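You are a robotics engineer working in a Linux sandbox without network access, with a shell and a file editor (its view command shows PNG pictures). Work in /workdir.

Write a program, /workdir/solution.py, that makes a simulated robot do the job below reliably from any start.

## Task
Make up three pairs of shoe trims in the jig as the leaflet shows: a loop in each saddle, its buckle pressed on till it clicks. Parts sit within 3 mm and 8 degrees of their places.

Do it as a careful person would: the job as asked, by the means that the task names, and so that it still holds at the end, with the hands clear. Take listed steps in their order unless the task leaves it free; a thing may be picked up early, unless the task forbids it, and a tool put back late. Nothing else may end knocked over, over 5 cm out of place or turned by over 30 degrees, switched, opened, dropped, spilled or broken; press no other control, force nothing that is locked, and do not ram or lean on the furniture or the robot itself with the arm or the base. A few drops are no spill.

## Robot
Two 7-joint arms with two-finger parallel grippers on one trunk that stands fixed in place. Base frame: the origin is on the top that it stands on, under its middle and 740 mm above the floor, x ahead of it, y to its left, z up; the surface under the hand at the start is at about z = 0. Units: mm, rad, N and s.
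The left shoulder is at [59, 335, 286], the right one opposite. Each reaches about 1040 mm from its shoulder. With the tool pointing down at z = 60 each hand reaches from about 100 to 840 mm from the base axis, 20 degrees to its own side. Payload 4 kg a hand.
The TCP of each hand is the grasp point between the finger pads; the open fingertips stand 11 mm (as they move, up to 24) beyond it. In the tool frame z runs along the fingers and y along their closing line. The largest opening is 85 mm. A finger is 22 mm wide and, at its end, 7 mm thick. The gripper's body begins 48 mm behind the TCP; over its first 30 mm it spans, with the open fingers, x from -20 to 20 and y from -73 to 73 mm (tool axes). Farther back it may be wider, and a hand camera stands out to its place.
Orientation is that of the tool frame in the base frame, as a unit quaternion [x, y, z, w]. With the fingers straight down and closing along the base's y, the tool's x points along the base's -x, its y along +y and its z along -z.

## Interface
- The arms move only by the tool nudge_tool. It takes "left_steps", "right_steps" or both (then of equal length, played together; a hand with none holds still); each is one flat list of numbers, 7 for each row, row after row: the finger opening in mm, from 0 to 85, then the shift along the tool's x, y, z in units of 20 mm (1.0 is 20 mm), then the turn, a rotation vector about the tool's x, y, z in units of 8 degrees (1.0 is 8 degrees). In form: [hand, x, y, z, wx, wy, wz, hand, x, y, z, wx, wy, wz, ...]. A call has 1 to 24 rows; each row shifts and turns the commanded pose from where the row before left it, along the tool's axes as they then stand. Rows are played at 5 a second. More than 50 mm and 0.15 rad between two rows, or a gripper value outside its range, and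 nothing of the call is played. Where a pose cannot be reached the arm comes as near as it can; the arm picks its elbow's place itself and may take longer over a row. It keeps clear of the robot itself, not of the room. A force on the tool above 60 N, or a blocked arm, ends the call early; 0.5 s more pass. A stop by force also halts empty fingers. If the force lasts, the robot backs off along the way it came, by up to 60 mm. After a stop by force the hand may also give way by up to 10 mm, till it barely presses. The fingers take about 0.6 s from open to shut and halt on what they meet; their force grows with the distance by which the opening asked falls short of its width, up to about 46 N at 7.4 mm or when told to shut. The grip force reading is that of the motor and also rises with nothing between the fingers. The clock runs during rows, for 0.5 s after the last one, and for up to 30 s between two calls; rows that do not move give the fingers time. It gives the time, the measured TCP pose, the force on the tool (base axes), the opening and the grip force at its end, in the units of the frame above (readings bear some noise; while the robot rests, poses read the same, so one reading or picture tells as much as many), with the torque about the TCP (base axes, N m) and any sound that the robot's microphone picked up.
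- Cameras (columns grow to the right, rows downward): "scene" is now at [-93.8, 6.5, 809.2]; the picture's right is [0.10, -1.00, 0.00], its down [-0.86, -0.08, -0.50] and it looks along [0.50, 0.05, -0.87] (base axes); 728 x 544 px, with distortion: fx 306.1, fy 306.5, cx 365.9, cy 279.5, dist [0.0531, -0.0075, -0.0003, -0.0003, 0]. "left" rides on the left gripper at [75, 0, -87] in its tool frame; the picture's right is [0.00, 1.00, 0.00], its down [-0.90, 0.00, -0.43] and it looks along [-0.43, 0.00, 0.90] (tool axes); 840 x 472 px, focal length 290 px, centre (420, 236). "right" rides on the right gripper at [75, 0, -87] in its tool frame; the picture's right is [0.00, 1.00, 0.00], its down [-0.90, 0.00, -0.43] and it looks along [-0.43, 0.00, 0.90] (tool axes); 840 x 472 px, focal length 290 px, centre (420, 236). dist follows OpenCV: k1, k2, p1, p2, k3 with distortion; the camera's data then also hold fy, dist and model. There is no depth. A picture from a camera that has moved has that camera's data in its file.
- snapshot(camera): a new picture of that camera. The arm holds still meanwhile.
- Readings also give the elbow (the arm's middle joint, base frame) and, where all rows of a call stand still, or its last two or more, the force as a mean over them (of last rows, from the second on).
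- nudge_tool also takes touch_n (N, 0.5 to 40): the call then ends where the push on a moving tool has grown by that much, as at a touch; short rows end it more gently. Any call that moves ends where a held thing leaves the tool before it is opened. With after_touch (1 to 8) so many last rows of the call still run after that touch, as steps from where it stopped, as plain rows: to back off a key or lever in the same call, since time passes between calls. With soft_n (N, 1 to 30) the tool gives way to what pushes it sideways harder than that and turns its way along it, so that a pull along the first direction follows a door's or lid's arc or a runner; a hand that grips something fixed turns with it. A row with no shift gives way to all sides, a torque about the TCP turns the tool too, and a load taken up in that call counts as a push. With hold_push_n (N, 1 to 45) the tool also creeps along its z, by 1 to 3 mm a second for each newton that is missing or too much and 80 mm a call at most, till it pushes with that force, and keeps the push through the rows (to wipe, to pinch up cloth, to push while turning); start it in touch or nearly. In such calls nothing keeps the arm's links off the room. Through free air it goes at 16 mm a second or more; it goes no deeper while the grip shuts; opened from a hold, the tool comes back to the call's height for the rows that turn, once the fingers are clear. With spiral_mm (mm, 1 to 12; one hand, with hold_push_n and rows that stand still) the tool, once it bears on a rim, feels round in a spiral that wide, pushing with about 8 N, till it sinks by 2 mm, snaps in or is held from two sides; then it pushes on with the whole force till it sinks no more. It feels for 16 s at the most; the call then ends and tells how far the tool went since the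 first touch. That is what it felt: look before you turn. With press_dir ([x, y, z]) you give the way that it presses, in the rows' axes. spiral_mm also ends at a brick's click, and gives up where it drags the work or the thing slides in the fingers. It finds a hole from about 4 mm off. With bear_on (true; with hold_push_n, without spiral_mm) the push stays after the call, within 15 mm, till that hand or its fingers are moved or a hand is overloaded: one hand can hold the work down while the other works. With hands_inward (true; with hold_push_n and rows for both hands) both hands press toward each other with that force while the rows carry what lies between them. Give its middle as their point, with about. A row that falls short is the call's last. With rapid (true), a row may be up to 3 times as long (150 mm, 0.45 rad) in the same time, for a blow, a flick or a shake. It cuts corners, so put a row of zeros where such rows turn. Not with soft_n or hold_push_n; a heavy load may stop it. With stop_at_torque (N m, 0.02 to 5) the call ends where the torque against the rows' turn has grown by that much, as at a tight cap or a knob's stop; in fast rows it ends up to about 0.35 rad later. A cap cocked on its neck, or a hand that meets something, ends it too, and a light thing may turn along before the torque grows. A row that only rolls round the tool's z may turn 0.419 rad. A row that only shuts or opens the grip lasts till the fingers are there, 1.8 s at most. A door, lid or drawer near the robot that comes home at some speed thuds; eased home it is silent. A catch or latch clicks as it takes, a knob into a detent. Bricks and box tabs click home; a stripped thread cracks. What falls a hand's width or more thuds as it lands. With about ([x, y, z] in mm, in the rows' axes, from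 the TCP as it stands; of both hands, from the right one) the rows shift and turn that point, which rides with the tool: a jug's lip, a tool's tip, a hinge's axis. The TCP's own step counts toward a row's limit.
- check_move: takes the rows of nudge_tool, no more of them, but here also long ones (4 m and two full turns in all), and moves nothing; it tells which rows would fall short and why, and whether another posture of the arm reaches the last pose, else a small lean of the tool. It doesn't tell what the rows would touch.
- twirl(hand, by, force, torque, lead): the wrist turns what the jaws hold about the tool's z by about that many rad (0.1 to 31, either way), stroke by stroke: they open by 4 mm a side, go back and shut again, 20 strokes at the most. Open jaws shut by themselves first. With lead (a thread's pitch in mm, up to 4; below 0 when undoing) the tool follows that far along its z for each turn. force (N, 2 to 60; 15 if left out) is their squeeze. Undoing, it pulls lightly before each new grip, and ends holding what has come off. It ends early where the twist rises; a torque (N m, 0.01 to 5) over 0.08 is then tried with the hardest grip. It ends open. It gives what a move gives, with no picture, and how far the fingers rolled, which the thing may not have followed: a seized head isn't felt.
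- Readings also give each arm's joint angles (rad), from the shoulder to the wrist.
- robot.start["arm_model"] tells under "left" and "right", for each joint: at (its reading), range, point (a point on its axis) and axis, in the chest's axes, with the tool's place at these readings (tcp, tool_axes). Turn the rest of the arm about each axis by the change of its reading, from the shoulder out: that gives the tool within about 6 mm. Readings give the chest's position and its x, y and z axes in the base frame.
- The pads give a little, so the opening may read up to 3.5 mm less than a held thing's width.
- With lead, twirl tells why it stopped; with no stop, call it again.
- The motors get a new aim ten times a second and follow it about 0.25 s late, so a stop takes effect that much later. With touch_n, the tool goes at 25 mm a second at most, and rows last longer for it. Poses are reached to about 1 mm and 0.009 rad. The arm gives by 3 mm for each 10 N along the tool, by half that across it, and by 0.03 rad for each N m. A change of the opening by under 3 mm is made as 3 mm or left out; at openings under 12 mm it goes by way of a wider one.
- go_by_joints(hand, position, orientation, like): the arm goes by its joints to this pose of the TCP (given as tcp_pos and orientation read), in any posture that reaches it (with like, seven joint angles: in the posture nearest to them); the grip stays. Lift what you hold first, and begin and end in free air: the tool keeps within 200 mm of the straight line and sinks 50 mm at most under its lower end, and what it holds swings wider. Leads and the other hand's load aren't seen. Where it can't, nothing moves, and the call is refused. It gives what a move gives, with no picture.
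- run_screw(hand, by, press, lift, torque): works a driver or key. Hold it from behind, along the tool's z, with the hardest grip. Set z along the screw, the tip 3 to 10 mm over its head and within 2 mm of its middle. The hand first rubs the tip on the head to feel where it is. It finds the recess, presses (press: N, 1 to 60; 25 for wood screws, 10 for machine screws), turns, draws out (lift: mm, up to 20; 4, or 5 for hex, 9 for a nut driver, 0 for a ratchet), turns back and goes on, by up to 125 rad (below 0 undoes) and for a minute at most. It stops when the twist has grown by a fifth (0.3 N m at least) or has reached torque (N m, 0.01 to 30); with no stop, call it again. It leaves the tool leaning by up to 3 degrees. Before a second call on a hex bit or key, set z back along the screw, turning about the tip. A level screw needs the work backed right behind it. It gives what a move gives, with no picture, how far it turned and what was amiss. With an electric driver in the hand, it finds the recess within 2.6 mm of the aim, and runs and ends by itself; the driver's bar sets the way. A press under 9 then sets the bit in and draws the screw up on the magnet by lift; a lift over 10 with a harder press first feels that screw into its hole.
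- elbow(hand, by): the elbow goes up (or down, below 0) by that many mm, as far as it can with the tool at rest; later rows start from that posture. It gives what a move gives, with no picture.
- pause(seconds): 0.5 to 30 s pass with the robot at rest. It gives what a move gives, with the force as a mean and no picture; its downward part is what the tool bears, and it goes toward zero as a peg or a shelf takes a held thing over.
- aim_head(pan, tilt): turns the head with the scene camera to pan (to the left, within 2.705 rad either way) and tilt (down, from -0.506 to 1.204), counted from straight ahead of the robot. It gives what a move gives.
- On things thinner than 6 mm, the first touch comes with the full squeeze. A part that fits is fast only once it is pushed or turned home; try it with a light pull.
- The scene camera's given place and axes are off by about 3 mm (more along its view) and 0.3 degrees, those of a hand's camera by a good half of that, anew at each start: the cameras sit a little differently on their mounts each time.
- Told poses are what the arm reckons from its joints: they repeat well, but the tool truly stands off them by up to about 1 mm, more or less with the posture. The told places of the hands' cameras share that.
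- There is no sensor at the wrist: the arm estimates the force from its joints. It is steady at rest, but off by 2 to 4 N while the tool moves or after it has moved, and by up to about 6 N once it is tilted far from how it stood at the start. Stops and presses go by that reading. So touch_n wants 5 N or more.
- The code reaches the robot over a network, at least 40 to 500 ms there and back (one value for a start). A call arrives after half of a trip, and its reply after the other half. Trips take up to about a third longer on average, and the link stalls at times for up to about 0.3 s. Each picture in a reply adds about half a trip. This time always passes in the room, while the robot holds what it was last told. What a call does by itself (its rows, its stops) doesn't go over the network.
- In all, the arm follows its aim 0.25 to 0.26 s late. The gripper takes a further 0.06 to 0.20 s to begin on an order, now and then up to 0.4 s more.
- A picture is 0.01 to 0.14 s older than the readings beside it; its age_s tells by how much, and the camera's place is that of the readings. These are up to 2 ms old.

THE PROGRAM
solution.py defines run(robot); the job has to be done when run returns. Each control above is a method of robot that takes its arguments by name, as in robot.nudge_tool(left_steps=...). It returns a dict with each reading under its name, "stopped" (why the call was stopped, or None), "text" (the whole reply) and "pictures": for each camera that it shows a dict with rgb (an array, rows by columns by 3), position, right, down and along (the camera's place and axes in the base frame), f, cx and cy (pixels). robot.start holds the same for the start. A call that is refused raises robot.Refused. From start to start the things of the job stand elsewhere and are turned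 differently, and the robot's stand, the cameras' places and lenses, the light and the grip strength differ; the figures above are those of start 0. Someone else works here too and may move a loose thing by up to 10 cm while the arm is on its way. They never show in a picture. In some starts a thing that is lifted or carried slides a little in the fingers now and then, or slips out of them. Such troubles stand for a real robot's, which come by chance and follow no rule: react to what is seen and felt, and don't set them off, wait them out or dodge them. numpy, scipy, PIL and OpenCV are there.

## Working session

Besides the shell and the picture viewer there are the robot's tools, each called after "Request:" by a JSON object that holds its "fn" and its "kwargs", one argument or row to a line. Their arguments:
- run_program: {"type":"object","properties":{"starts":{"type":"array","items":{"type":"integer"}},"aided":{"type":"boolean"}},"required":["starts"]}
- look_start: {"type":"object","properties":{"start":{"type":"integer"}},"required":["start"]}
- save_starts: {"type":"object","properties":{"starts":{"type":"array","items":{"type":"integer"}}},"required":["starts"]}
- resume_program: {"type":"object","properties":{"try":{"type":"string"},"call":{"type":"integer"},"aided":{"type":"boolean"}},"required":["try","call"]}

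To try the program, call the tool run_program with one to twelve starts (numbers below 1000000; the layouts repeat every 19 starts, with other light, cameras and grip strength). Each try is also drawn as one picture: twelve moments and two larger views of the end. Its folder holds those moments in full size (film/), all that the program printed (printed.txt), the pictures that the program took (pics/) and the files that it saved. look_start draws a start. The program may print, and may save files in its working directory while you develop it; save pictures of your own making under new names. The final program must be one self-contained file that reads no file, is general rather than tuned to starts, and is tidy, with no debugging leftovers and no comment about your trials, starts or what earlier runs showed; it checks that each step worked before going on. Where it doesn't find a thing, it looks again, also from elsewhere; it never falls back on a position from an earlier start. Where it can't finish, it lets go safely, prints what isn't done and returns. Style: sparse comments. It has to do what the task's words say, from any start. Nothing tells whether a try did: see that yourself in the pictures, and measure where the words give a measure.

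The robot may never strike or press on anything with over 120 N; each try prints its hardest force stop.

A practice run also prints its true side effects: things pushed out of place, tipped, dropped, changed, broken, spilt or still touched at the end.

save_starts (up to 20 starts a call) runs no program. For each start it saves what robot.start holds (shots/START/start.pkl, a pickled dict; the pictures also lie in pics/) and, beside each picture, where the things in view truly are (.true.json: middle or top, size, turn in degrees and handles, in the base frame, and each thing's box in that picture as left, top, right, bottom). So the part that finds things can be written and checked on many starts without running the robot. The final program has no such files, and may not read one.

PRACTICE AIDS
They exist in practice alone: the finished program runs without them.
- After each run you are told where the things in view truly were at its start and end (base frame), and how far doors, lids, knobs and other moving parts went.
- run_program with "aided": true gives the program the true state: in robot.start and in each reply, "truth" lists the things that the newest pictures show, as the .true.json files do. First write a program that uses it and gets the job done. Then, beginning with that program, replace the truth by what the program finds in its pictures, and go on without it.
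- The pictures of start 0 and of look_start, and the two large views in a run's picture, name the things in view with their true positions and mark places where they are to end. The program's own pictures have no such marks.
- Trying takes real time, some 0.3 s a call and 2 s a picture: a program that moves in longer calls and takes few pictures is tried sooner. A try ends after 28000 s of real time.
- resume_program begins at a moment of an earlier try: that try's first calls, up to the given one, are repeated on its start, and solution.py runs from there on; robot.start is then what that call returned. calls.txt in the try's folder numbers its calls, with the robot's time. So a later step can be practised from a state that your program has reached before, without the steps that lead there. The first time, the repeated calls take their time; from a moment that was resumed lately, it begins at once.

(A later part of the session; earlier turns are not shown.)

```bash
cd /workdir && ls && cat base.py && cat geo.py && cat g1.py && cat g2m.py && cat vt.py
```

```text
base.py
ex1.py
ex2.py
ex3.py
ex4.py
ex5.py
ex6.py
g1.py
g1b.py
g2.py
g2b.py
g2m.py
geo.py
jig0.pkl
pics
runs
shots
solution.py
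start0
v
vt.py
import numpy as np, cv2, pickle
from scipy.spatial.transform import Rotation as Rot
DOWN=np.diag([-1.,1,-1])
def Rz(a): return Rot.from_euler('z',a,degrees=True).as_matrix()
def Ry(a): return Rot.from_euler('y',a,degrees=True).as_matrix()
def Rx(a): return Rot.from_euler('x',a,degrees=True).as_matrix()
class B:
    def __init__(s,robot):
        s.r=robot; s.last=robot.start; s.grip={h:min(85,s.last[h+'_grip_width']) for h in('left','right')}; s.n=0
    def pose(s,h):
        return np.array(s.last[h+'_tcp_pos'],float),Rot.from_quat(s.last[h+'_orientation']).as_matrix()
    def rows(s,h,p,R,g,step=40,rs=0.13):
        p0,R0=s.pose(h)
        w=Rot.from_matrix(R0.T@R).as_rotvec()
        n=int(max(1,np.ceil(np.linalg.norm(p-p0)/step),np.ceil(np.linalg.norm(w)/rs)))
        out=[];Rc=R0
        for i in range(n):
            out.append([g,*(Rc.T@(p-p0)/n/20),*(np.degrees(w/n)/8)])
            Rc=Rc@Rot.from_rotvec(w/n).as_matrix()
        return out
    def go(s,h,p,R=None,g=None,step=40,**kw):
        p=np.array(p,float)
        if R is None: R=s.pose(h)[1]
        if g is not None: s.grip[h]=g
        rows=s.rows(h,p,R,s.grip[h],step)
        for i in range(0,len(rows),24):
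            s.last=s.r.nudge_tool(**{h+'_steps':[float(x) for r in rows[i:i+24] for x in r]},**kw)
            if s.last['stopped']: break
        q,Q=s.pose(h)
        print(h,'to',p.round(1),'err',(q-p).round(1),np.degrees(Rot.from_matrix(Q@R.T).as_rotvec()).round(2),'F',s.last[h+'_ft_force'],'w',s.last[h+'_grip_width'],s.last['stopped'],'t',s.last['time'],list(s.last.get('pictures',{})))
        return s.last
    def snap(s,c,name):
        r=s.r.snapshot(camera=c)
        pickle.dump(r,open(name+'.pkl','wb'))
        return r
def rotv(w): return Rot.from_rotvec(w).as_matrix()
class Kin:
    def __init__(s,start,h):
        m=start['arm_model'][h]; s.at=np.array(m['at']); s.lim=np.array(m['range']); s.pt=np.array(m['point']); s.ax=np.array(m['axis'])
        s.ax/=np.linalg.norm(s.ax,axis=1)[:,None]
        s.tcp=np.array(m['tcp']); s.R0=Rot.from_matrix(np.array(m['tool_axes']).T).as_matrix()
        s.c=np.array(start['chest position']); s.C=np.array(start['chest axes']).T
    def fk(s,q):
        R,t=s.C.copy(),s.c.copy(); P=[];A=[]
        for i in range(7):
            P.append(R@s.pt[i]+t); A.append(R@s.ax[i])
            Q=rotv(s.ax[i]*(q[i]-s.at[i])); t=t+R@(s.pt[i]-Q@s.pt[i]); R=R@Q
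        return R@s.tcp+t,R@s.R0,np.array(P),np.array(A)
    def ik(s,p,R,q=None):
        if q is None:
            az=np.arctan2(p[1]-s.pt[0,1],p[0]-s.pt[0,0]); yaw=np.arctan2(-R[1,0],-R[0,0])
            q=np.array([-az,0.5,0,1.6,0,1.0,(np.pi/2+yaw-az+np.pi)%(2*np.pi)-np.pi])
        for _ in range(60):
            x,Q,P,A=s.fk(q)
            e=np.r_[(p-x)/300,Rot.from_matrix(R@Q.T).as_rotvec()]
            J=np.r_[np.cross(A,x-P).T/300,A.T]
            Jp=J.T@np.linalg.inv(J@J.T+1e-4*np.eye(6))
            g=np.zeros(7); g[2]=-q[2]
            d=Jp@e+0.5*(np.eye(7)-Jp@J)@g
            q=np.clip(q+d*min(1,0.4/max(abs(d).max(),1e-9)),s.lim[:,0]+.03,s.lim[:,1]-.03)
        return q,np.linalg.norm(e)
def look(target,d,up,dist):
    d=np.array(d,float); d/=np.linalg.norm(d)
    dn=np.array(up,float); dn-=d*(dn@d); dn/=np.linalg.norm(dn)
    C=np.stack([np.cross(dn,d),dn,d],1)
    T=np.array([[0,1,0],[-0.9031,0,-0.4295],[-0.4295,0,0.9031]]).T
    R=Rot.from_matrix(C@T.T).as_matrix()
    return np.array(target)-d*dist-R@np.array([75,0,-87]),R
def jgo(b,h,p,R):
    k=Kin(b.r.start,h); q,e=k.ik(np.array(p,float),R)
    b.last=b.r.go_by_joints(hand=h,position=[float(x) for x in p],orientation=[float(x) for x in Rot.from_matrix(R).as_quat()],like=[float(x) for x in q])
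    print('J',h,np.round(p,1),'err',(b.pose(h)[0]-p).round(1),q.round(2),round(e,4),b.last[h+'_joint angles'],b.last[h+'_elbow'],b.last['time'],b.last['stopped'])
def snap(b,c,name):
    r=b.r.snapshot(camera=c); d=dict(r['pictures'][c]); d['tcp'],d['R']=b.pose(c) if c!='scene' else (None,None); d['truth']=r.get('truth'); d['q']=b.last.get(c+'_joint angles')
    pickle.dump(d,open(name+'.pkl','wb'))
from vt import *
from scipy.spatial.transform import Rotation as Rot
from scipy.optimize import least_squares
from scipy.ndimage import map_coordinates
np.set_printoptions(precision=2,suppress=True,linewidth=200)
def rotv(w): return Rot.from_rotvec(w).as_matrix()
def Rz(a): return Rot.from_euler('z',a,degrees=True).as_matrix()
M0=Rot.from_matrix(np.array([[0,1,0],[-0.9027,0,-0.4303],[-0.4303,0,0.9027]]).T).as_matrix(); T0=np.array([75,0,-87.4])
def cam(v,e):
    C=np.stack([v['right'],v['down'],v['along']],1)
    return v['position']+C@e[:3],C@rotv(e[3:6]/200)
def proj(v,e,X):
    c,C=cam(v,e); q=(X-c)@C; f=v['f']+(e[6] if len(e)>6 else 0)
    return np.stack([419.5+f*q[:,0]/q[:,2],235.5+f*q[:,1]/q[:,2]],1)
def search(v,uv,n,R,pol=None):
    if 'img' not in v: v['img']=cv2.GaussianBlur(v['rgb'].astype('f4'),(0,0),0.6)
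    s=np.arange(-R-1,R+1.01,0.5); t=np.stack([-n[:,1],n[:,0]],1)
    pr=0
    for o in(-1,0,1):
        P=uv[:,None]+s[None,:,None]*n[:,None]+o*t[:,None]
        pr=pr+cv2.remap(v['img'],P[...,0].astype('f4'),P[...,1].astype('f4'),cv2.INTER_CUBIC,borderMode=cv2.BORDER_REPLICATE)/3
    d=pr[:,2:]-pr[:,:-2]; g=np.linalg.norm(d,axis=2); s=s[1:-1]
    pk=(g[:,1:-1]>=g[:,2:])&(g[:,1:-1]>=g[:,:-2])
    sc=np.minimum(g[:,1:-1],25)*pk*np.exp(-0.5*(s[1:-1]/(0.7*R))**2)
    if pol is not None: sc=sc*((d[:,1:-1].sum(2)*pol[:,None])>=0)
    k=sc.argmax(1)+1; i=np.arange(len(k))
    a,b,c=g[i,k-1],g[i,k],g[i,k+1]
    off=s[k]+0.25*(a-c)/np.minimum(a-2*b+c,-1e-6)
    return off,np.where(sc.max(1)>0,b,0)
def okpx(uv): 
    return (uv[:,0]>4)&(uv[:,0]<835)&(uv[:,1]>4)&(uv[:,1]<468)&((uv[:,1]<275)|((abs(uv[:,0]-420)<90)&(uv[:,1]<400)))
def fit(views,model,x0,names,free,Rs=(5,3,2,1.5),show=None,e0=None,freecam=True):
    x=dict(x0); e=np.zeros(7) if e0 is None else e0.copy()
    for R in Rs:
        obs=[]
        for v in views:
            X,T,vis,pol=model(x,cam(v,e)[0],True); uv=proj(v,e,X); t=proj(v,e,X+0.1*T)-uv; t/=np.linalg.norm(t,axis=1)[:,None]
            n=np.stack([-t[:,1],t[:,0]],1); ok=vis&okpx(uv)&((X-v['position'])@v['along']>20)
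            idx=np.where(ok)[0]; off,g=search(v,uv[idx],n[idx],R); k=g>7
            obs.append((idx[k],uv[idx[k]]+off[k,None]*n[idx[k]],n[idx[k]]))
        def res(p):
            y=dict(x); y.update(zip(free,p)); ee=p[len(free):] if freecam else e
            return np.concatenate([((proj(v,ee,model(y,cam(v,ee)[0],False)[0][i])-u)*n).sum(1) for v,(i,u,n) in zip(views,obs)]+[0.05*(p-p0)])
        p0=np.r_[[x[k] for k in free],e if freecam else []]
        r=least_squares(res,p0,loss='cauchy',f_scale=R/4,max_nfev=12)
        x.update(zip(free,r.x)); 
        if freecam: e=r.x[len(free):]
        print(R,len(r.fun),'med',np.median(abs(r.fun)).round(3),e)
    print({k:round(float(x[k]),2) for k in x})
    return x,e
def draw(v,e,X,box,s,col=(255,0,255)):
    im=zoom(v['rgb'],box,s,grid=0); d=ImageDraw.Draw(im)
    for u,w in (proj(v,e,X)+0.5-box[:2])*s: d.ellipse([u-1.2,w-1.2,u+1.2,w+1.2],fill=col)
    return im
def hit(c,X,boxes):
    d=X-c; out=np.zeros(len(X),bool)
    for lo,hi in boxes:
        a=(np.array(lo)+.3-c)/d; b=(np.array(hi)-.3-c)/d
        t0=np.minimum(a,b).max(1); t1=np.maximum(a,b).min(1); out|=(t0<t1)&(t0<0.995)
    return out
from geo import *
def jig(p,c,full):
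    S=[];B=[]
    def seg(a,b,n): S.append((a,b,n))
    class P: pass
    q=P(); q.__dict__.update(p)
    for sx in(-1,1):
        seg([sx*q.xo,-q.yo,q.zt],[sx*q.xo,q.yo,q.zt],6); seg([sx*q.xi,-q.yi,q.zt],[sx*q.xi,q.yi,q.zt],5)
        seg([sx*q.xh,-q.yu,q.zh],[sx*q.xh,q.yu,q.zh],3); seg([sx*q.xl,-q.yu,q.zl],[sx*q.xl,q.yu,q.zl],3)
        seg([sx*q.xp,-q.ys,q.zf],[sx*q.xp,q.ys,q.zf],3)
        B.append(([min(sx*q.xi,sx*q.xo),-q.yo,0],[max(sx*q.xi,sx*q.xo),q.yo,q.zt]))
        B.append(([min(sx*q.xh,sx*q.xl),-q.yu,0],[max(sx*q.xh,sx*q.xl),q.yu,q.zl]))
        for sy in(-1,1):
            seg([sx*q.xs,sy*q.yo,q.zt],[sx*q.xo,sy*q.yo,q.zt],3); seg([sx*q.xs,sy*q.yi,q.zt],[sx*(q.xi-2),sy*q.yi,q.zt],2)
            seg([sx*q.xs,sy*q.ys,q.zf],[sx*q.xs,sy*q.yp,q.zf],2)
            seg([sx*q.xs,sy*q.yp,q.zf],[sx*q.xp,sy*q.yp,q.zf],2)
            B.append(([min(sx*q.xs,sx*q.xo),min(sy*q.yi,sy*q.yo),0],[max(sx*q.xs,sx*q.xo),max(sy*q.yi,sy*q.yo),q.zt]))
    for sy in(-1,1): seg([-q.xh,sy*q.ys,q.zf],[q.xh,sy*q.ys,q.zf],5)
    B.append(([-q.xo,-q.ys,0],[q.xo,q.ys,q.zf]))
    def pts(S):
        X=[];T=[]
        for a,b,n in S:
            a=np.array(a);b=np.array(b); X.append(a+(b-a)*((np.arange(n)+.5)/n)[:,None]); T.append(np.tile((b-a)/np.linalg.norm(b-a),(n,1)))
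        return np.concatenate(X),np.concatenate(T)
    X1,T1=pts(S); O=[np.array([i*q.px/2,j*q.py,0]) for i in(-1,1) for j in(-1,0,1)]
    S=[]
    for (x0,x1,y,z) in((q.bx0,q.bx1,q.by,q.bz),(q.lx0,q.lx1,q.ly,q.lz)):
        seg([x0,-y,z],[x0,y,z],20);seg([x1,-y,z],[x1,y,z],20);seg([x0,y,z],[x1,y,z],(20 if y>80 else 3));seg([x0,-y,z],[x1,-y,z],(20 if y>80 else 3))
    X2,T2=pts(S)
    X=np.concatenate([X1+o for o in O]+[X2]); T=np.concatenate([T1]*6+[T2])
    R=Rz(q.yaw); t=np.array([q.x,q.y,0])
    vis=~hit((c-t)@R,X,[(np.array(a)+o,np.array(b)+o) for o in O for a,b in B]) if full else None
    return X@R.T+t,T@R.T,vis,None
if __name__=='__main__':
    V=[LD(f'j{i}') for i in range(17)]
    def at(n,u,v,z):
        p=V[n]; d=p['along']+p['right']*(u-420)/p['f']+p['down']*(v-236)/p['f']; c=p['position']; return c+d*(z-c[2])/d[2]
    for u,v in((392,51),(456,51),(396,175),(397,193),(499,51),(285,50),(409,80),(409,100),(410,135),(410,152)): print(u,v,at(0,u,v,32))
    for u,v in((329,16),(519,16),(516,46),(420,10),(560,100),(282,100)): print(u,v,at(0,u,v,12))
    print(at(2,420,294,12),at(2,420,298,32))
    print([at(4,*k,32) for k in((338,131.5),(346,200))],[at(7,*k,32) for k in((333,152.5),(351,187))])
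from geo import *
p0,e=pickle.load(open('jig0.pkl','rb'))
class P:
    def __init__(s,p): s.__dict__.update(p)
def pose(q): return Rot.from_euler('ZYX',[q.yaw,q.pitch,q.roll],degrees=True).as_matrix(),np.array([q.x,q.y,q.z])
def loop(p,c,full):
    q=P(p); R,t=pose(q); c=(c-t)@R
    zt=lambda x:6-q.a*(x/30)**2-q.b*(x/30)**4; dz=lambda x:-2*q.a*x/900-4*q.b*x**3/30**4
    X=[];T=[]
    xs=np.linspace(-30,30,21)
    for sy in(-1,1):
        X+=[[x,sy*q.w,zt(x)] for x in xs]; T+=[[1,0,dz(x)] for x in xs]
    for sx in(-1,1):
        o=np.array([sx*q.xe,q.ze]); d=o-c[[0,2]]; d/=np.linalg.norm(d); n=np.array([-d[1],d[0]]); n*=np.sign(n[0]*sx); k=o+n*q.re
        X+=[[k[0],y,k[1]] for y in np.linspace(-12,12,9)]; T+=[[0,1,0]]*9
        for s in(-1,1):
            x=sx*q.xh+s*q.hx; X+=[[x,0,zt(x)]]*3; T+=[[0,1,0]]*3; X+=[[sx*q.xh,s*q.hy,zt(q.xh)]]*3; T+=[[1,0,0]]*3
    X=np.array(X);T=np.array(T,float)
    return X@R.T+t,T@R.T,np.ones(len(X),bool),None
def buckle(p,c,full):
    q=P(p); R,t=pose(q); c=(c-t)@R
    from scipy.interpolate import CubicSpline
    K=np.array([[q.x0,0],[q.x1,q.y1],[q.x2,q.y2],[15,q.y3],[9,q.y4],[4,q.y5],[0,q.y6]])
    K=np.r_[K,K[-2::-1]*[-1,1]]; K=np.r_[K,K[-2::-1]*[1,-1]]
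    sp=CubicSpline(np.arange(25),K,bc_type='periodic'); u=np.arange(0,24,1/3); C=sp(u); D=sp(u,1)
    C=np.c_[C,q.z0-q.k*(C[:,0]/25)**2]; D=np.c_[D,-2*q.k*C[:,0]*D[:,0]/625]; D/=np.linalg.norm(D,axis=1)[:,None]
    U=np.c_[2*q.k*C[:,0]/625,0*u,1+0*u]; U/=np.linalg.norm(U,axis=1)[:,None]; O=np.cross(D,U)
    N=np.cross(D,c-C); a=(N*O).sum(1); b=(N*U).sum(1); X=[]
    for s in(1,-1):
        A=s*a;B=s*b; h=np.where(B>0,q.rb,q.rc); m=np.hypot(A*q.ra,B*h)
        X.append(C+O*(A*q.ra**2/m)[:,None]+U*(B*h*h/m)[:,None])
    vis=np.r_[np.ones(len(u),bool),abs(C[:,0])>5]
    Y=[];T=[]
    for s in(-1,1):
        for x in(-9,-7,-5.5,5.5,7,9): Y.append([x,s*q.py,q.pz-q.k*(x/25)**2]);T.append([1,0,0])
        for y in(-4,-2,0,2,4): Y.append([s*q.px,y,q.pz-q.k*(q.px/25)**2]);T.append([0,1,0])
        for y in(-8,-7,7,8): Y.append([s*q.bx,y,q.bz]);T.append([0,1,0])
    X=np.r_[X[0],X[1],Y]; T=np.r_[D,D,T]
    return X@R.T+t,T@R.T,np.r_[vis,np.ones(len(Y),bool)],None
import pickle,cv2,numpy as np
from PIL import Image,ImageDraw
def LD(n,run='005_start0'): return pickle.load(open(f'/workdir/runs/{run}/{n}.pkl','rb'))
def zoom(rgb,box,s,grid=20,g=0.8):
    a=(255*(rgb/255.)**g).astype('u1')
    im=Image.fromarray(a).crop(box).resize(((box[2]-box[0])*s,(box[3]-box[1])*s),Image.BICUBIC)
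    if grid:
        d=ImageDraw.Draw(im)
        for x in range(-(-box[0]//grid)*grid,box[2],grid):
            X=(x-box[0])*s; d.line([X,0,X,8],fill=(255,255,0)); d.text((X+2,8),str(x),fill=(255,255,0))
        for y in range(-(-box[1]//grid)*grid,box[3],grid):
            Y=(y-box[1])*s; d.line([0,Y,8,Y],fill=(255,255,0)); d.text((10,Y),str(y),fill=(255,255,0))
    return im
def sheet(ims,cols,path='/workdir/v/a.png'):
    w=max(i.width for i in ims); h=max(i.height for i in ims); W=Image.new('RGB',(w*cols,h*(-(-len(ims)//cols))))
    for k,i in enumerate(ims): W.paste(i,(k%cols*w,k//cols*h))
    W.save(path)
```

```bash
cd /workdir && cat /tmp/m.py; cat /tmp/all.txt | head -150; ls runs; cat ex6.py
```

```text
import pickle,json,numpy as np
from PIL import Image
for i in range(19):
    s=pickle.load(open(f'shots/{i}/start.pkl','rb'))
    print('---',i,s['left_tcp_pos'],s['right_tcp_pos'],s['head pan, tilt'],s['chest position'],s['pictures']['scene']['position'],s['pictures']['scene']['f'],s['pictures']['left']['f'],s['pictures']['left']['rgb'].shape)
    seen=set()
    for c in ['scene','left','right']:
        t=json.load(open(f'shots/{i}/pics/000_{c}.true.json'))
        for th in t['things']:
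            k=(th['name'],tuple(th['centre']))
            if k in seen: continue
            seen.add(k)
            print('  ',th['name'],th['centre'],th['size'],th['yaw'],th['tilt'],th['foot_top_z'],{a:b for a,b in th.items() if a not in('name','centre','size','yaw','tilt','foot_top_z','box')} or '')
--- 0 [428.4, 166.4, 317.9] [455.4, -296.3, 255.3] [0.098, 1.049] [-0.1, 0.2, 285.9] [-93.8   6.5 809.2] 306.1 289.6 (472, 840, 3)
   slotted loop [364.0, 112.0, 21.0] [66.0, 29.0, 12.0] -100.0 6 [12.0, 30.0] 
   slotted loop [374.0, 234.0, 15.0] [66.0, 29.0, 12.0] -141.0 17 [-1.0, 31.0] 
   slotted loop [222.0, -106.0, 12.0] [66.0, 29.0, 12.0] 19.0 11 [-1.0, 25.0] 
   slotted loop [368.0, 330.0, 6.0] [66.0, 29.0, 12.0] 0.0 0 [0.0, 12.0] 
   slotted loop [274.0, 214.0, 24.0] [66.0, 29.0, 12.0] 145.0 0 [18.0, 30.0] 
   slotted loop [265.0, 328.0, 6.0] [66.0, 29.0, 12.0] -172.0 0 [0.0, 12.0] 
   pronged buckle [203.0, -307.0, 23.0] [56.0, 29.0, 9.0] -12.0 0 [18.0, 27.0] 
   pronged buckle [313.0, -204.0, 23.0] [56.0, 29.0, 9.0] -11.0 0 [18.0, 27.0] 
   pronged buckle [224.0, -189.0, 23.0] [56.0, 29.0, 9.0] -10.0 0 [18.0, 27.0] 
   pronged buckle [302.0, -263.0, 23.0] [56.0, 29.0, 9.0] -9.0 0 [18.0, 27.0] 
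   pronged buckle [214.0, -248.0, 23.0] [56.0, 29.0, 9.0] -8.0 0 [18.0, 27.0] 
   pronged buckle [292.0, -322.0, 23.0] [56.0, 29.0, 9.0] -7.0 0 [18.0, 27.0] 
   leaflet [562.0, -81.0, 133.0] [420.0, 193.0, 265.0] -100.0 0 [0.0, 265.0] 
   buckle rest [258.0, -255.0, 9.0] [160.0, 190.0, 18.0] -100.0 0 [0.0, 18.0] 
   loop rest [285.0, 194.0, 9.0] [160.0, 190.0, 18.0] -81.0 0 [0.0, 18.0] 
   gauge peg [355.0, 416.0, 45.0] [16.0, 16.0, 30.0] -90.0 0 [30.0, 60.0] 
--- 1 [521.9, 417.1, 315.4] [375.9, -19.4, 324.4] [0.48, 0.974] [-0.0, 0.0, 285.9] [-96.9  32.9 814.4] 275.3 289.6 (472, 840, 3)
   slotted loop [167.0, 132.0, 6.0] [66.0, 29.0, 12.0] 88.0 178 [-1.0, 13.0] 
   slotted loop [208.0, 238.0, 9.0] [66.0, 29.0, 12.0] 158.0 13 [0.0, 18.0] 
   slotted loop [353.0, 213.0, 12.0] [66.0, 29.0, 12.0] 179.0 153 [0.0, 25.0] 
   slotted loop [168.0, 397.0, 6.0] [66.0, 29.0, 12.0] -167.0 0 [0.0, 12.0] 
   slotted loop [443.0, 381.0, 6.0] [66.0, 29.0, 12.0] -35.0 0 [0.0, 12.0] 
   slotted loop [206.0, 37.0, 18.0] [66.0, 29.0, 12.0] -92.0 0 [12.0, 24.0] 
   pronged buckle [157.0, -175.0, 23.0] [56.0, 29.0, 9.0] -3.0 0 [18.0, 27.0] 
   pronged buckle [249.0, -57.0, 23.0] [56.0, 29.0, 9.0] -2.0 0 [18.0, 27.0] 
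   pronged buckle [160.0, -55.0, 23.0] [56.0, 29.0, 9.0] -1.0 0 [18.0, 27.0] 
   pronged buckle [248.0, -116.0, 23.0] [56.0, 29.0, 9.0] 0.0 0 [18.0, 27.0] 
   pronged buckle [158.0, -115.0, 23.0] [56.0, 29.0, 9.0] 1.0 0 [18.0, 27.0] 
   pronged buckle [247.0, -176.0, 23.0] [56.0, 29.0, 9.0] 2.0 0 [18.0, 27.0] 
   leaflet [529.0, 34.0, 133.0] [420.0, 193.0, 265.0] -91.0 0 [0.0, 265.0] 
   buckle rest [203.0, -116.0, 9.0] [160.0, 190.0, 18.0] -91.0 0 [0.0, 18.0] 
   punch stand [330.0, 560.0, 22.0] [132.0, 84.0, 44.0] -90.0 0 [0.0, 44.0] 
   loop rest [305.0, 320.0, 9.0] [160.0, 190.0, 18.0] -90.0 0 [0.0, 18.0] 
--- 2 [538.7, 71.1, 343.7] [540.1, -389.8, 268.1] [-0.12, 1.131] [-0.1, 0.0, 286.0] [-99.5  -7.2 804. ] 351.2 289.6 (472, 840, 3)
   slotted loop [236.0, 313.0, 6.0] [66.0, 29.0, 12.0] 64.0 0 [0.0, 12.0] 
   slotted loop [171.0, 153.0, 6.0] [66.0, 29.0, 12.0] -87.0 0 [0.0, 12.0] 
   slotted loop [238.0, 128.0, 24.0] [66.0, 29.0, 12.0] -92.0 0 [18.0, 30.0] 
   slotted loop [436.0, 47.0, 6.0] [66.0, 29.0, 12.0] -63.0 0 [0.0, 12.0] 
   slotted loop [308.0, 288.0, 6.0] [66.0, 29.0, 12.0] 94.0 0 [0.0, 12.0] 
   slotted loop [368.0, 151.0, 24.0] [66.0, 29.0, 12.0] -18.0 0 [18.0, 30.0] 
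   pronged buckle [253.0, -378.0, 23.0] [56.0, 29.0, 9.0] 29.0 0 [18.0, 27.0] 
   pronged buckle [268.0, -229.0, 23.0] [56.0, 29.0, 9.0] 30.0 0 [18.0, 27.0] 
   pronged buckle [191.0, -275.0, 23.0] [56.0, 29.0, 9.0] 31.0 0 [18.0, 27.0] 
   pronged buckle [299.0, -280.0, 23.0] [56.0, 29.0, 9.0] 32.0 0 [18.0, 27.0] 
   pronged buckle [222.0, -326.0, 23.0] [56.0, 29.0, 9.0] 33.0 0 [18.0, 27.0] 
   pronged buckle [330.0, -332.0, 23.0] [56.0, 29.0, 9.0] 34.0 0 [18.0, 27.0] 
   leaflet [603.0, -59.0, 133.0] [420.0, 193.0, 265.0] -85.0 0 [0.0, 265.0] 
   buckle rest [260.0, -303.0, 9.0] [160.0, 190.0, 18.0] -59.0 0 [0.0, 18.0] 
   loop rest [319.0, 159.0, 9.0] [160.0, 190.0, 18.0] -90.0 0 [0.0, 18.0] 
   leather swatch [357.0, -700.0, 19.0] [115.0, 50.0, 3.0] -90.0 0 [17.0, 20.0] 
--- 3 [411.5, 203.5, 303.8] [499.9, -213.2, 247.5] [0.269, 1.063] [-0.1, -0.1, 285.7] [-96.7  17.5 808.3] 339.5 289.6 (472, 840, 3)
   slotted loop [140.0, 267.0, 15.0] [66.0, 29.0, 12.0] -176.0 17 [-1.0, 31.0] 
   slotted loop [369.0, 338.0, 9.0] [66.0, 29.0, 12.0] 137.0 6 [0.0, 18.0] 
   slotted loop [159.0, 153.0, 12.0] [66.0, 29.0, 12.0] -173.0 12 [-1.0, 25.0] 
   slotted loop [224.0, 185.0, 15.0] [66.0, 29.0, 12.0] -85.0 17 [-1.0, 31.0] 
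   slotted loop [219.0, 387.0, 6.0] [66.0, 29.0, 12.0] 159.0 0 [0.0, 12.0] 
   slotted loop [312.0, 165.0, 15.0] [66.0, 29.0, 12.0] 79.0 6 [6.0, 24.0] 
   pronged buckle [222.0, -277.0, 23.0] [56.0, 29.0, 9.0] 10.0 0 [18.0, 27.0] 
   pronged buckle [286.0, -141.0, 23.0] [56.0, 29.0, 9.0] 11.0 0 [18.0, 27.0] 
   pronged buckle [198.0, -159.0, 23.0] [56.0, 29.0, 9.0] 12.0 0 [18.0, 27.0] 
   pronged buckle [298.0, -200.0, 23.0] [56.0, 29.0, 9.0] 13.0 0 [18.0, 27.0] 
   pronged buckle [210.0, -218.0, 23.0] [56.0, 29.0, 9.0] 14.0 0 [18.0, 27.0] 
   pronged buckle [310.0, -258.0, 23.0] [56.0, 29.0, 9.0] 15.0 0 [18.0, 27.0] 
   leaflet [509.0, 7.0, 133.0] [420.0, 193.0, 265.0] -93.0 0 [0.0, 265.0] 
   loop rest [255.0, 270.0, 9.0] [160.0, 190.0, 18.0] -90.0 0 [0.0, 18.0] 
   buckle rest [254.0, -209.0, 9.0] [160.0, 190.0, 18.0] -78.0 0 [0.0, 18.0] 
   gauge peg [305.0, 466.0, 45.0] [16.0, 16.0, 30.0] -90.0 0 [30.0, 60.0] 
--- 4 [373.9, 267.9, 321.6] [449.3, -97.6, 315.3] [0.044, 1.11] [-0.2, -0.0, 285.8] [-97.7   2.8 805.3] 298.3 289.6 (472, 840, 3)
   slotted loop [406.0, 392.0, 15.0] [66.0, 29.0, 12.0] -165.0 17 [-1.0, 31.0] 
   slotted loop [174.0, 176.0, 12.0] [66.0, 29.0, 12.0] 35.0 12 [-1.0, 25.0] 
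   slotted loop [168.0, -23.0, 6.0] [66.0, 29.0, 12.0] 15.0 0 [0.0, 12.0] 
   slotted loop [182.0, 315.0, 13.0] [66.0, 29.0, 12.0] 112.0 13 [0.0, 27.0] 
   slotted loop [224.0, 382.0, 16.0] [66.0, 29.0, 12.0] -168.0 11 [6.0, 26.0] 
   slotted loop [321.0, 404.0, 16.0] [66.0, 29.0, 12.0] -133.0 10 [4.0, 28.0] 
   pronged buckle [337.0, -216.0, 23.0] [56.0, 29.0, 9.0] 4.0 0 [18.0, 27.0] 
   pronged buckle [414.0, -88.0, 23.0] [56.0, 29.0, 9.0] 5.0 0 [18.0, 27.0] 
   pronged buckle [324.0, -97.0, 23.0] [56.0, 29.0, 9.0] 6.0 0 [18.0, 27.0] 
   pronged buckle [420.0, -147.0, 23.0] [56.0, 29.0, 9.0] 7.0 0 [18.0, 27.0] 
   pronged buckle [330.0, -157.0, 23.0] [56.0, 29.0, 9.0] 8.0 0 [18.0, 27.0] 
   pronged buckle [426.0, -207.0, 23.0] [56.0, 29.0, 9.0] 9.0 0 [18.0, 27.0] 
   buckle rest [375.0, -152.0, 9.0] [160.0, 190.0, 18.0] -84.0 0 [0.0, 18.0] 
   leaflet [594.0, 214.0, 133.0] [420.0, 193.0, 265.0] -91.0 0 [0.0, 265.0] 
   loop rest [291.0, 348.0, 9.0] [160.0, 190.0, 18.0] -106.0 0 [0.0, 18.0] 
   gauge peg [355.0, 516.0, 45.0] [16.0, 16.0, 30.0] -90.0 0 [30.0, 60.0] 
--- 5 [541.0, 49.2, 306.4] [419.8, -466.0, 273.9] [-0.208, 1.147] [0.1, -0.1, 285.8] [-101.4  -12.3  803.1] 311.3 289.6 (472, 840, 3)
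   slotted loop [137.0, -57.0, 12.0] [66.0, 29.0, 12.0] 138.0 12 [-1.0, 25.0] 
   slotted loop [146.0, 156.0, 6.0] [66.0, 29.0, 12.0] 72.0 0 [0.0, 12.0] 
   slotted loop [225.0, 233.0, 15.0] [66.0, 29.0, 12.0] -116.0 17 [-1.0, 31.0] 
   slotted loop [333.0, 290.0, 6.0] [66.0, 29.0, 12.0] 173.0 0 [0.0, 12.0] 
   slotted loop [141.0, 20.0, 12.0] [66.0, 29.0, 12.0] 3.0 12 [-1.0, 25.0] 
   slotted loop [253.0, 157.0, 24.0] [66.0, 29.0, 12.0] 170.0 0 [18.0, 30.0] 
   pronged buckle [185.0, -356.0, 23.0] [56.0, 29.0, 9.0] -6.0 0 [18.0, 27.0] 
   pronged buckle [284.0, -243.0, 23.0] [56.0, 29.0, 9.0] -5.0 0 [18.0, 27.0] 
   pronged buckle [194.0, -237.0, 23.0] [56.0, 29.0, 9.0] -4.0 0 [18.0, 27.0] 
   pronged buckle [280.0, -303.0, 23.0] [56.0, 29.0, 9.0] -3.0 0 [18.0, 27.0] 
   pronged buckle [190.0, -297.0, 23.0] [56.0, 29.0, 9.0] -2.0 0 [18.0, 27.0] 
   pronged buckle [275.0, -363.0, 23.0] [56.0, 29.0, 9.0] -1.0 0 [18.0, 27.0] 
   leaflet [534.0, -40.0, 133.0] [420.0, 193.0, 265.0] -80.0 0 [0.0, 265.0] 
   leather swatch [307.0, -700.0, 19.0] [115.0, 50.0, 3.0] -90.0 0 [17.0, 20.0] 
   buckle rest [235.0, -300.0, 9.0] [160.0, 190.0, 18.0] -94.0 0 [0.0, 18.0] 
   leather swatch [229.0, -700.0, 19.0] [76.0, 50.0, 3.0] -90.0 0 [17.0, 20.0] 
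--- 6 [448.1, 103.8, 315.3] [462.3, -285.4, 290.3] [-0.03, 1.148] [-0.0, 0.0, 285.8] [-100.3   -1.8  803. ] 363.6 289.6 (472, 840, 3)
   slotted loop [308.0, 314.0, 15.0] [66.0, 29.0, 12.0] -95.0 17 [-1.0, 31.0] 
   slotted loop [391.0, 305.0, 6.0] [66.0, 29.0, 12.0] -141.0 0 [0.0, 12.0] 
   slotted loop [425.0, -87.0, 12.0] [66.0, 29.0, 12.0] 35.0 12 [-1.0, 25.0] 
   slotted loop [197.0, -16.0, 12.0] [66.0, 29.0, 12.0] -60.0 12 [-1.0, 25.0] 
   slotted loop [268.0, 147.0, 15.0] [66.0, 29.0, 12.0] -131.0 18 [-1.0, 31.0] 
   slotted loop [428.0, 39.0, 6.0] [66.0, 29.0, 12.0] -85.0 0 [0.0, 12.0] 
   pronged buckle [219.0, -303.0, 23.0] [56.0, 29.0, 9.0] -18.0 0 [18.0, 27.0] 
   pronged buckle [339.0, -214.0, 23.0] [56.0, 29.0, 9.0] -17.0 0 [18.0, 27.0] 
   pronged buckle [253.0, -188.0, 23.0] [56.0, 29.0, 9.0] -16.0 0 [18.0, 27.0] 
   pronged buckle [322.0, -271.0, 23.0] [56.0, 29.0, 9.0] -15.0 0 [18.0, 27.0] 
   pronged buckle [236.0, -246.0, 23.0] [56.0, 29.0, 9.0] -14.0 0 [18.0, 27.0] 
   pronged buckle [305.0, -329.0, 23.0] [56.0, 29.0, 9.0] -13.0 0 [18.0, 27.0] 
   leaflet [591.0, -24.0, 133.0] [420.0, 193.0, 265.0] -86.0 0 [0.0, 265.0] 
   buckle rest [279.0, -259.0, 9.0] [160.0, 190.0, 18.0] -106.0 0 [0.0, 18.0] 
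   loop rest [258.0, 224.0, 9.0] [160.0, 190.0, 18.0] -106.0 0 [0.0, 18.0] 
   gauge peg [355.0, 416.0, 45.0] [16.0, 16.0, 30.0] -90.0 0 [30.0, 60.0] 
--- 7 [450.1, 92.1, 272.9] [510.3, -298.1, 295.8] [0.394, 0.986] [0.0, 0.1, 285.8] [-94.9  27.2 813.6] 276.0 289.6 (472, 840, 3)
   slotted loop [378.0, 176.0, 6.0] [66.0, 29.0, 12.0] -82.0 0 [0.0, 12.0] 
   slotted loop [191.0, 391.0, 6.0] [66.0, 29.0, 12.0] -145.0 0 [0.0, 12.0] 
   slotted loop [131.0, 243.0, 9.0] [66.0, 29.0, 12.0] 127.0 13 [0.0, 18.0] 
   slotted loop [143.0, 13.0, 12.0] [66.0, 29.0, 12.0] -14.0 12 [-1.0, 25.0] 
   slotted loop [292.0, 291.0, 24.0] [66.0, 29.0, 12.0] -74.0 0 [18.0, 30.0] 
   slotted loop [130.0, 124.0, 12.0] [66.0, 29.0, 12.0] 55.0 12 [-1.0, 25.0] 
   pronged buckle [260.0, -268.0, 23.0] [56.0, 29.0, 9.0] -3.0 0 [18.0, 27.0] 
   pronged buckle [352.0, -149.0, 23.0] [56.0, 29.0, 9.0] -2.0 0 [18.0, 27.0] 
   pronged buckle [262.0, -148.0, 23.0] [56.0, 29.0, 9.0] -1.0 0 [18.0, 27.0] 
   pronged buckle [351.0, -209.0, 23.0] [56.0, 29.0, 9.0] 0.0 0 [18.0, 27.0] 
   pronged buckle [261.0, -208.0, 23.0] [56.0, 29.0, 9.0] 1.0 0 [18.0, 27.0] 
   pronged buckle [350.0, -269.0, 23.0] [56.0, 29.0, 9.0] 2.0 0 [18.0, 27.0] 
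   leaflet [529.0, -21.0, 133.0] [420.0, 193.0, 265.0] -92.0 0 [0.0, 265.0] 
   buckle rest [306.0, -209.0, 9.0] [160.0, 190.0, 18.0] -91.0 0 [0.0, 18.0] 
   loop rest [255.0, 270.0, 9.0] [160.0, 190.0, 18.0] -90.0 0 [0.0, 18.0] 
--- 8 [453.9, 299.1, 287.4] [432.8, -156.1, 339.0] [0.33, 1.072] [-0.1, -0.1, 285.8] [-98.5  21.1 807.7] 275.6 289.6 (472, 840, 3)
   slotted loop [165.0, 306.0, 6.0] [66.0, 29.0, 12.0] 104.0 0 [0.0, 12.0] 
   slotted loop [469.0, 400.0, 12.0] [66.0, 29.0, 12.0] 97.0 30 [0.0, 25.0] 
   slotted loop [391.0, 260.0, 15.0] [66.0, 29.0, 12.0] 59.0 17 [-1.0, 31.0] 
   slotted loop [413.0, 171.0, 12.0] [66.0, 29.0, 12.0] 111.0 11 [-1.0, 25.0] 
   slotted loop [216.0, 450.0, 6.0] [66.0, 29.0, 12.0] -44.0 0 [0.0, 12.0] 
   slotted loop [484.0, 299.0, 9.0] [66.0, 29.0, 12.0] 73.0 6 [0.0, 18.0] 
   pronged buckle [284.0, -230.0, 23.0] [56.0, 29.0, 9.0] 23.0 0 [18.0, 27.0] 
   pronged buckle [314.0, -83.0, 23.0] [56.0, 29.0, 9.0] 24.0 0 [18.0, 27.0] 
   pronged buckle [233.0, -121.0, 23.0] [56.0, 29.0, 9.0] 25.0 0 [18.0, 27.0] 
   pronged buckle [340.0, -137.0, 23.0] [56.0, 29.0, 9.0] 26.0 0 [18.0, 27.0] 
   pronged buckle [259.0, -175.0, 23.0] [56.0, 29.0, 9.0] 27.0 0 [18.0, 27.0] 
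   pronged buckle [365.0, -191.0, 23.0] [56.0, 29.0, 9.0] 28.0 0 [18.0, 27.0] 
   loop rest [372.0, 347.0, 9.0] [160.0, 190.0, 18.0] -92.0 0 [0.0, 18.0] 
   leaflet [578.0, 13.0, 133.0] [420.0, 193.0, 265.0] -88.0 0 [0.0, 265.0] 
002_start0
003_start0
005_start0
006_start0
007_start0
008_start0
009_start0
def run(robot):
    b=B(robot)
    def st(tag,h='left'):
        p,R=b.pose(h); print(tag,'%.1f %.1f %.1f'%tuple(p),np.degrees(Rot.from_matrix(R@DOWN.T).as_rotvec()).round(2),(np.array(b.last[h+'_joint angles'])*1000-q0).round().astype(int),b.last[h+'_ft_force'][2],b.last.get('heard',''),(b.last['stopped'] or '')[:20])
    q0=np.array(b.last['left_joint angles'])*1000
    def raw(tag,rows,**kw):
        b.last=robot.nudge_tool(left_steps=[float(x) for r in rows for x in r],**kw); st(tag)
    g=0
    st('s')
    for s in (1,-1):
        for i in range(10): raw('yaw%+d'%s,[[g,0,0,0,0,0,s*0.15/8]])
    for s in (1,-1):
        for i in range(10): raw('x%+d'%s,[[g,-s*0.3/20,0,0,0,0,0]])
    for s in (1,-1):
        for i in range(8): raw('y%+d'%s,[[g,0,s*0.3/20,0,0,0,0]])
```

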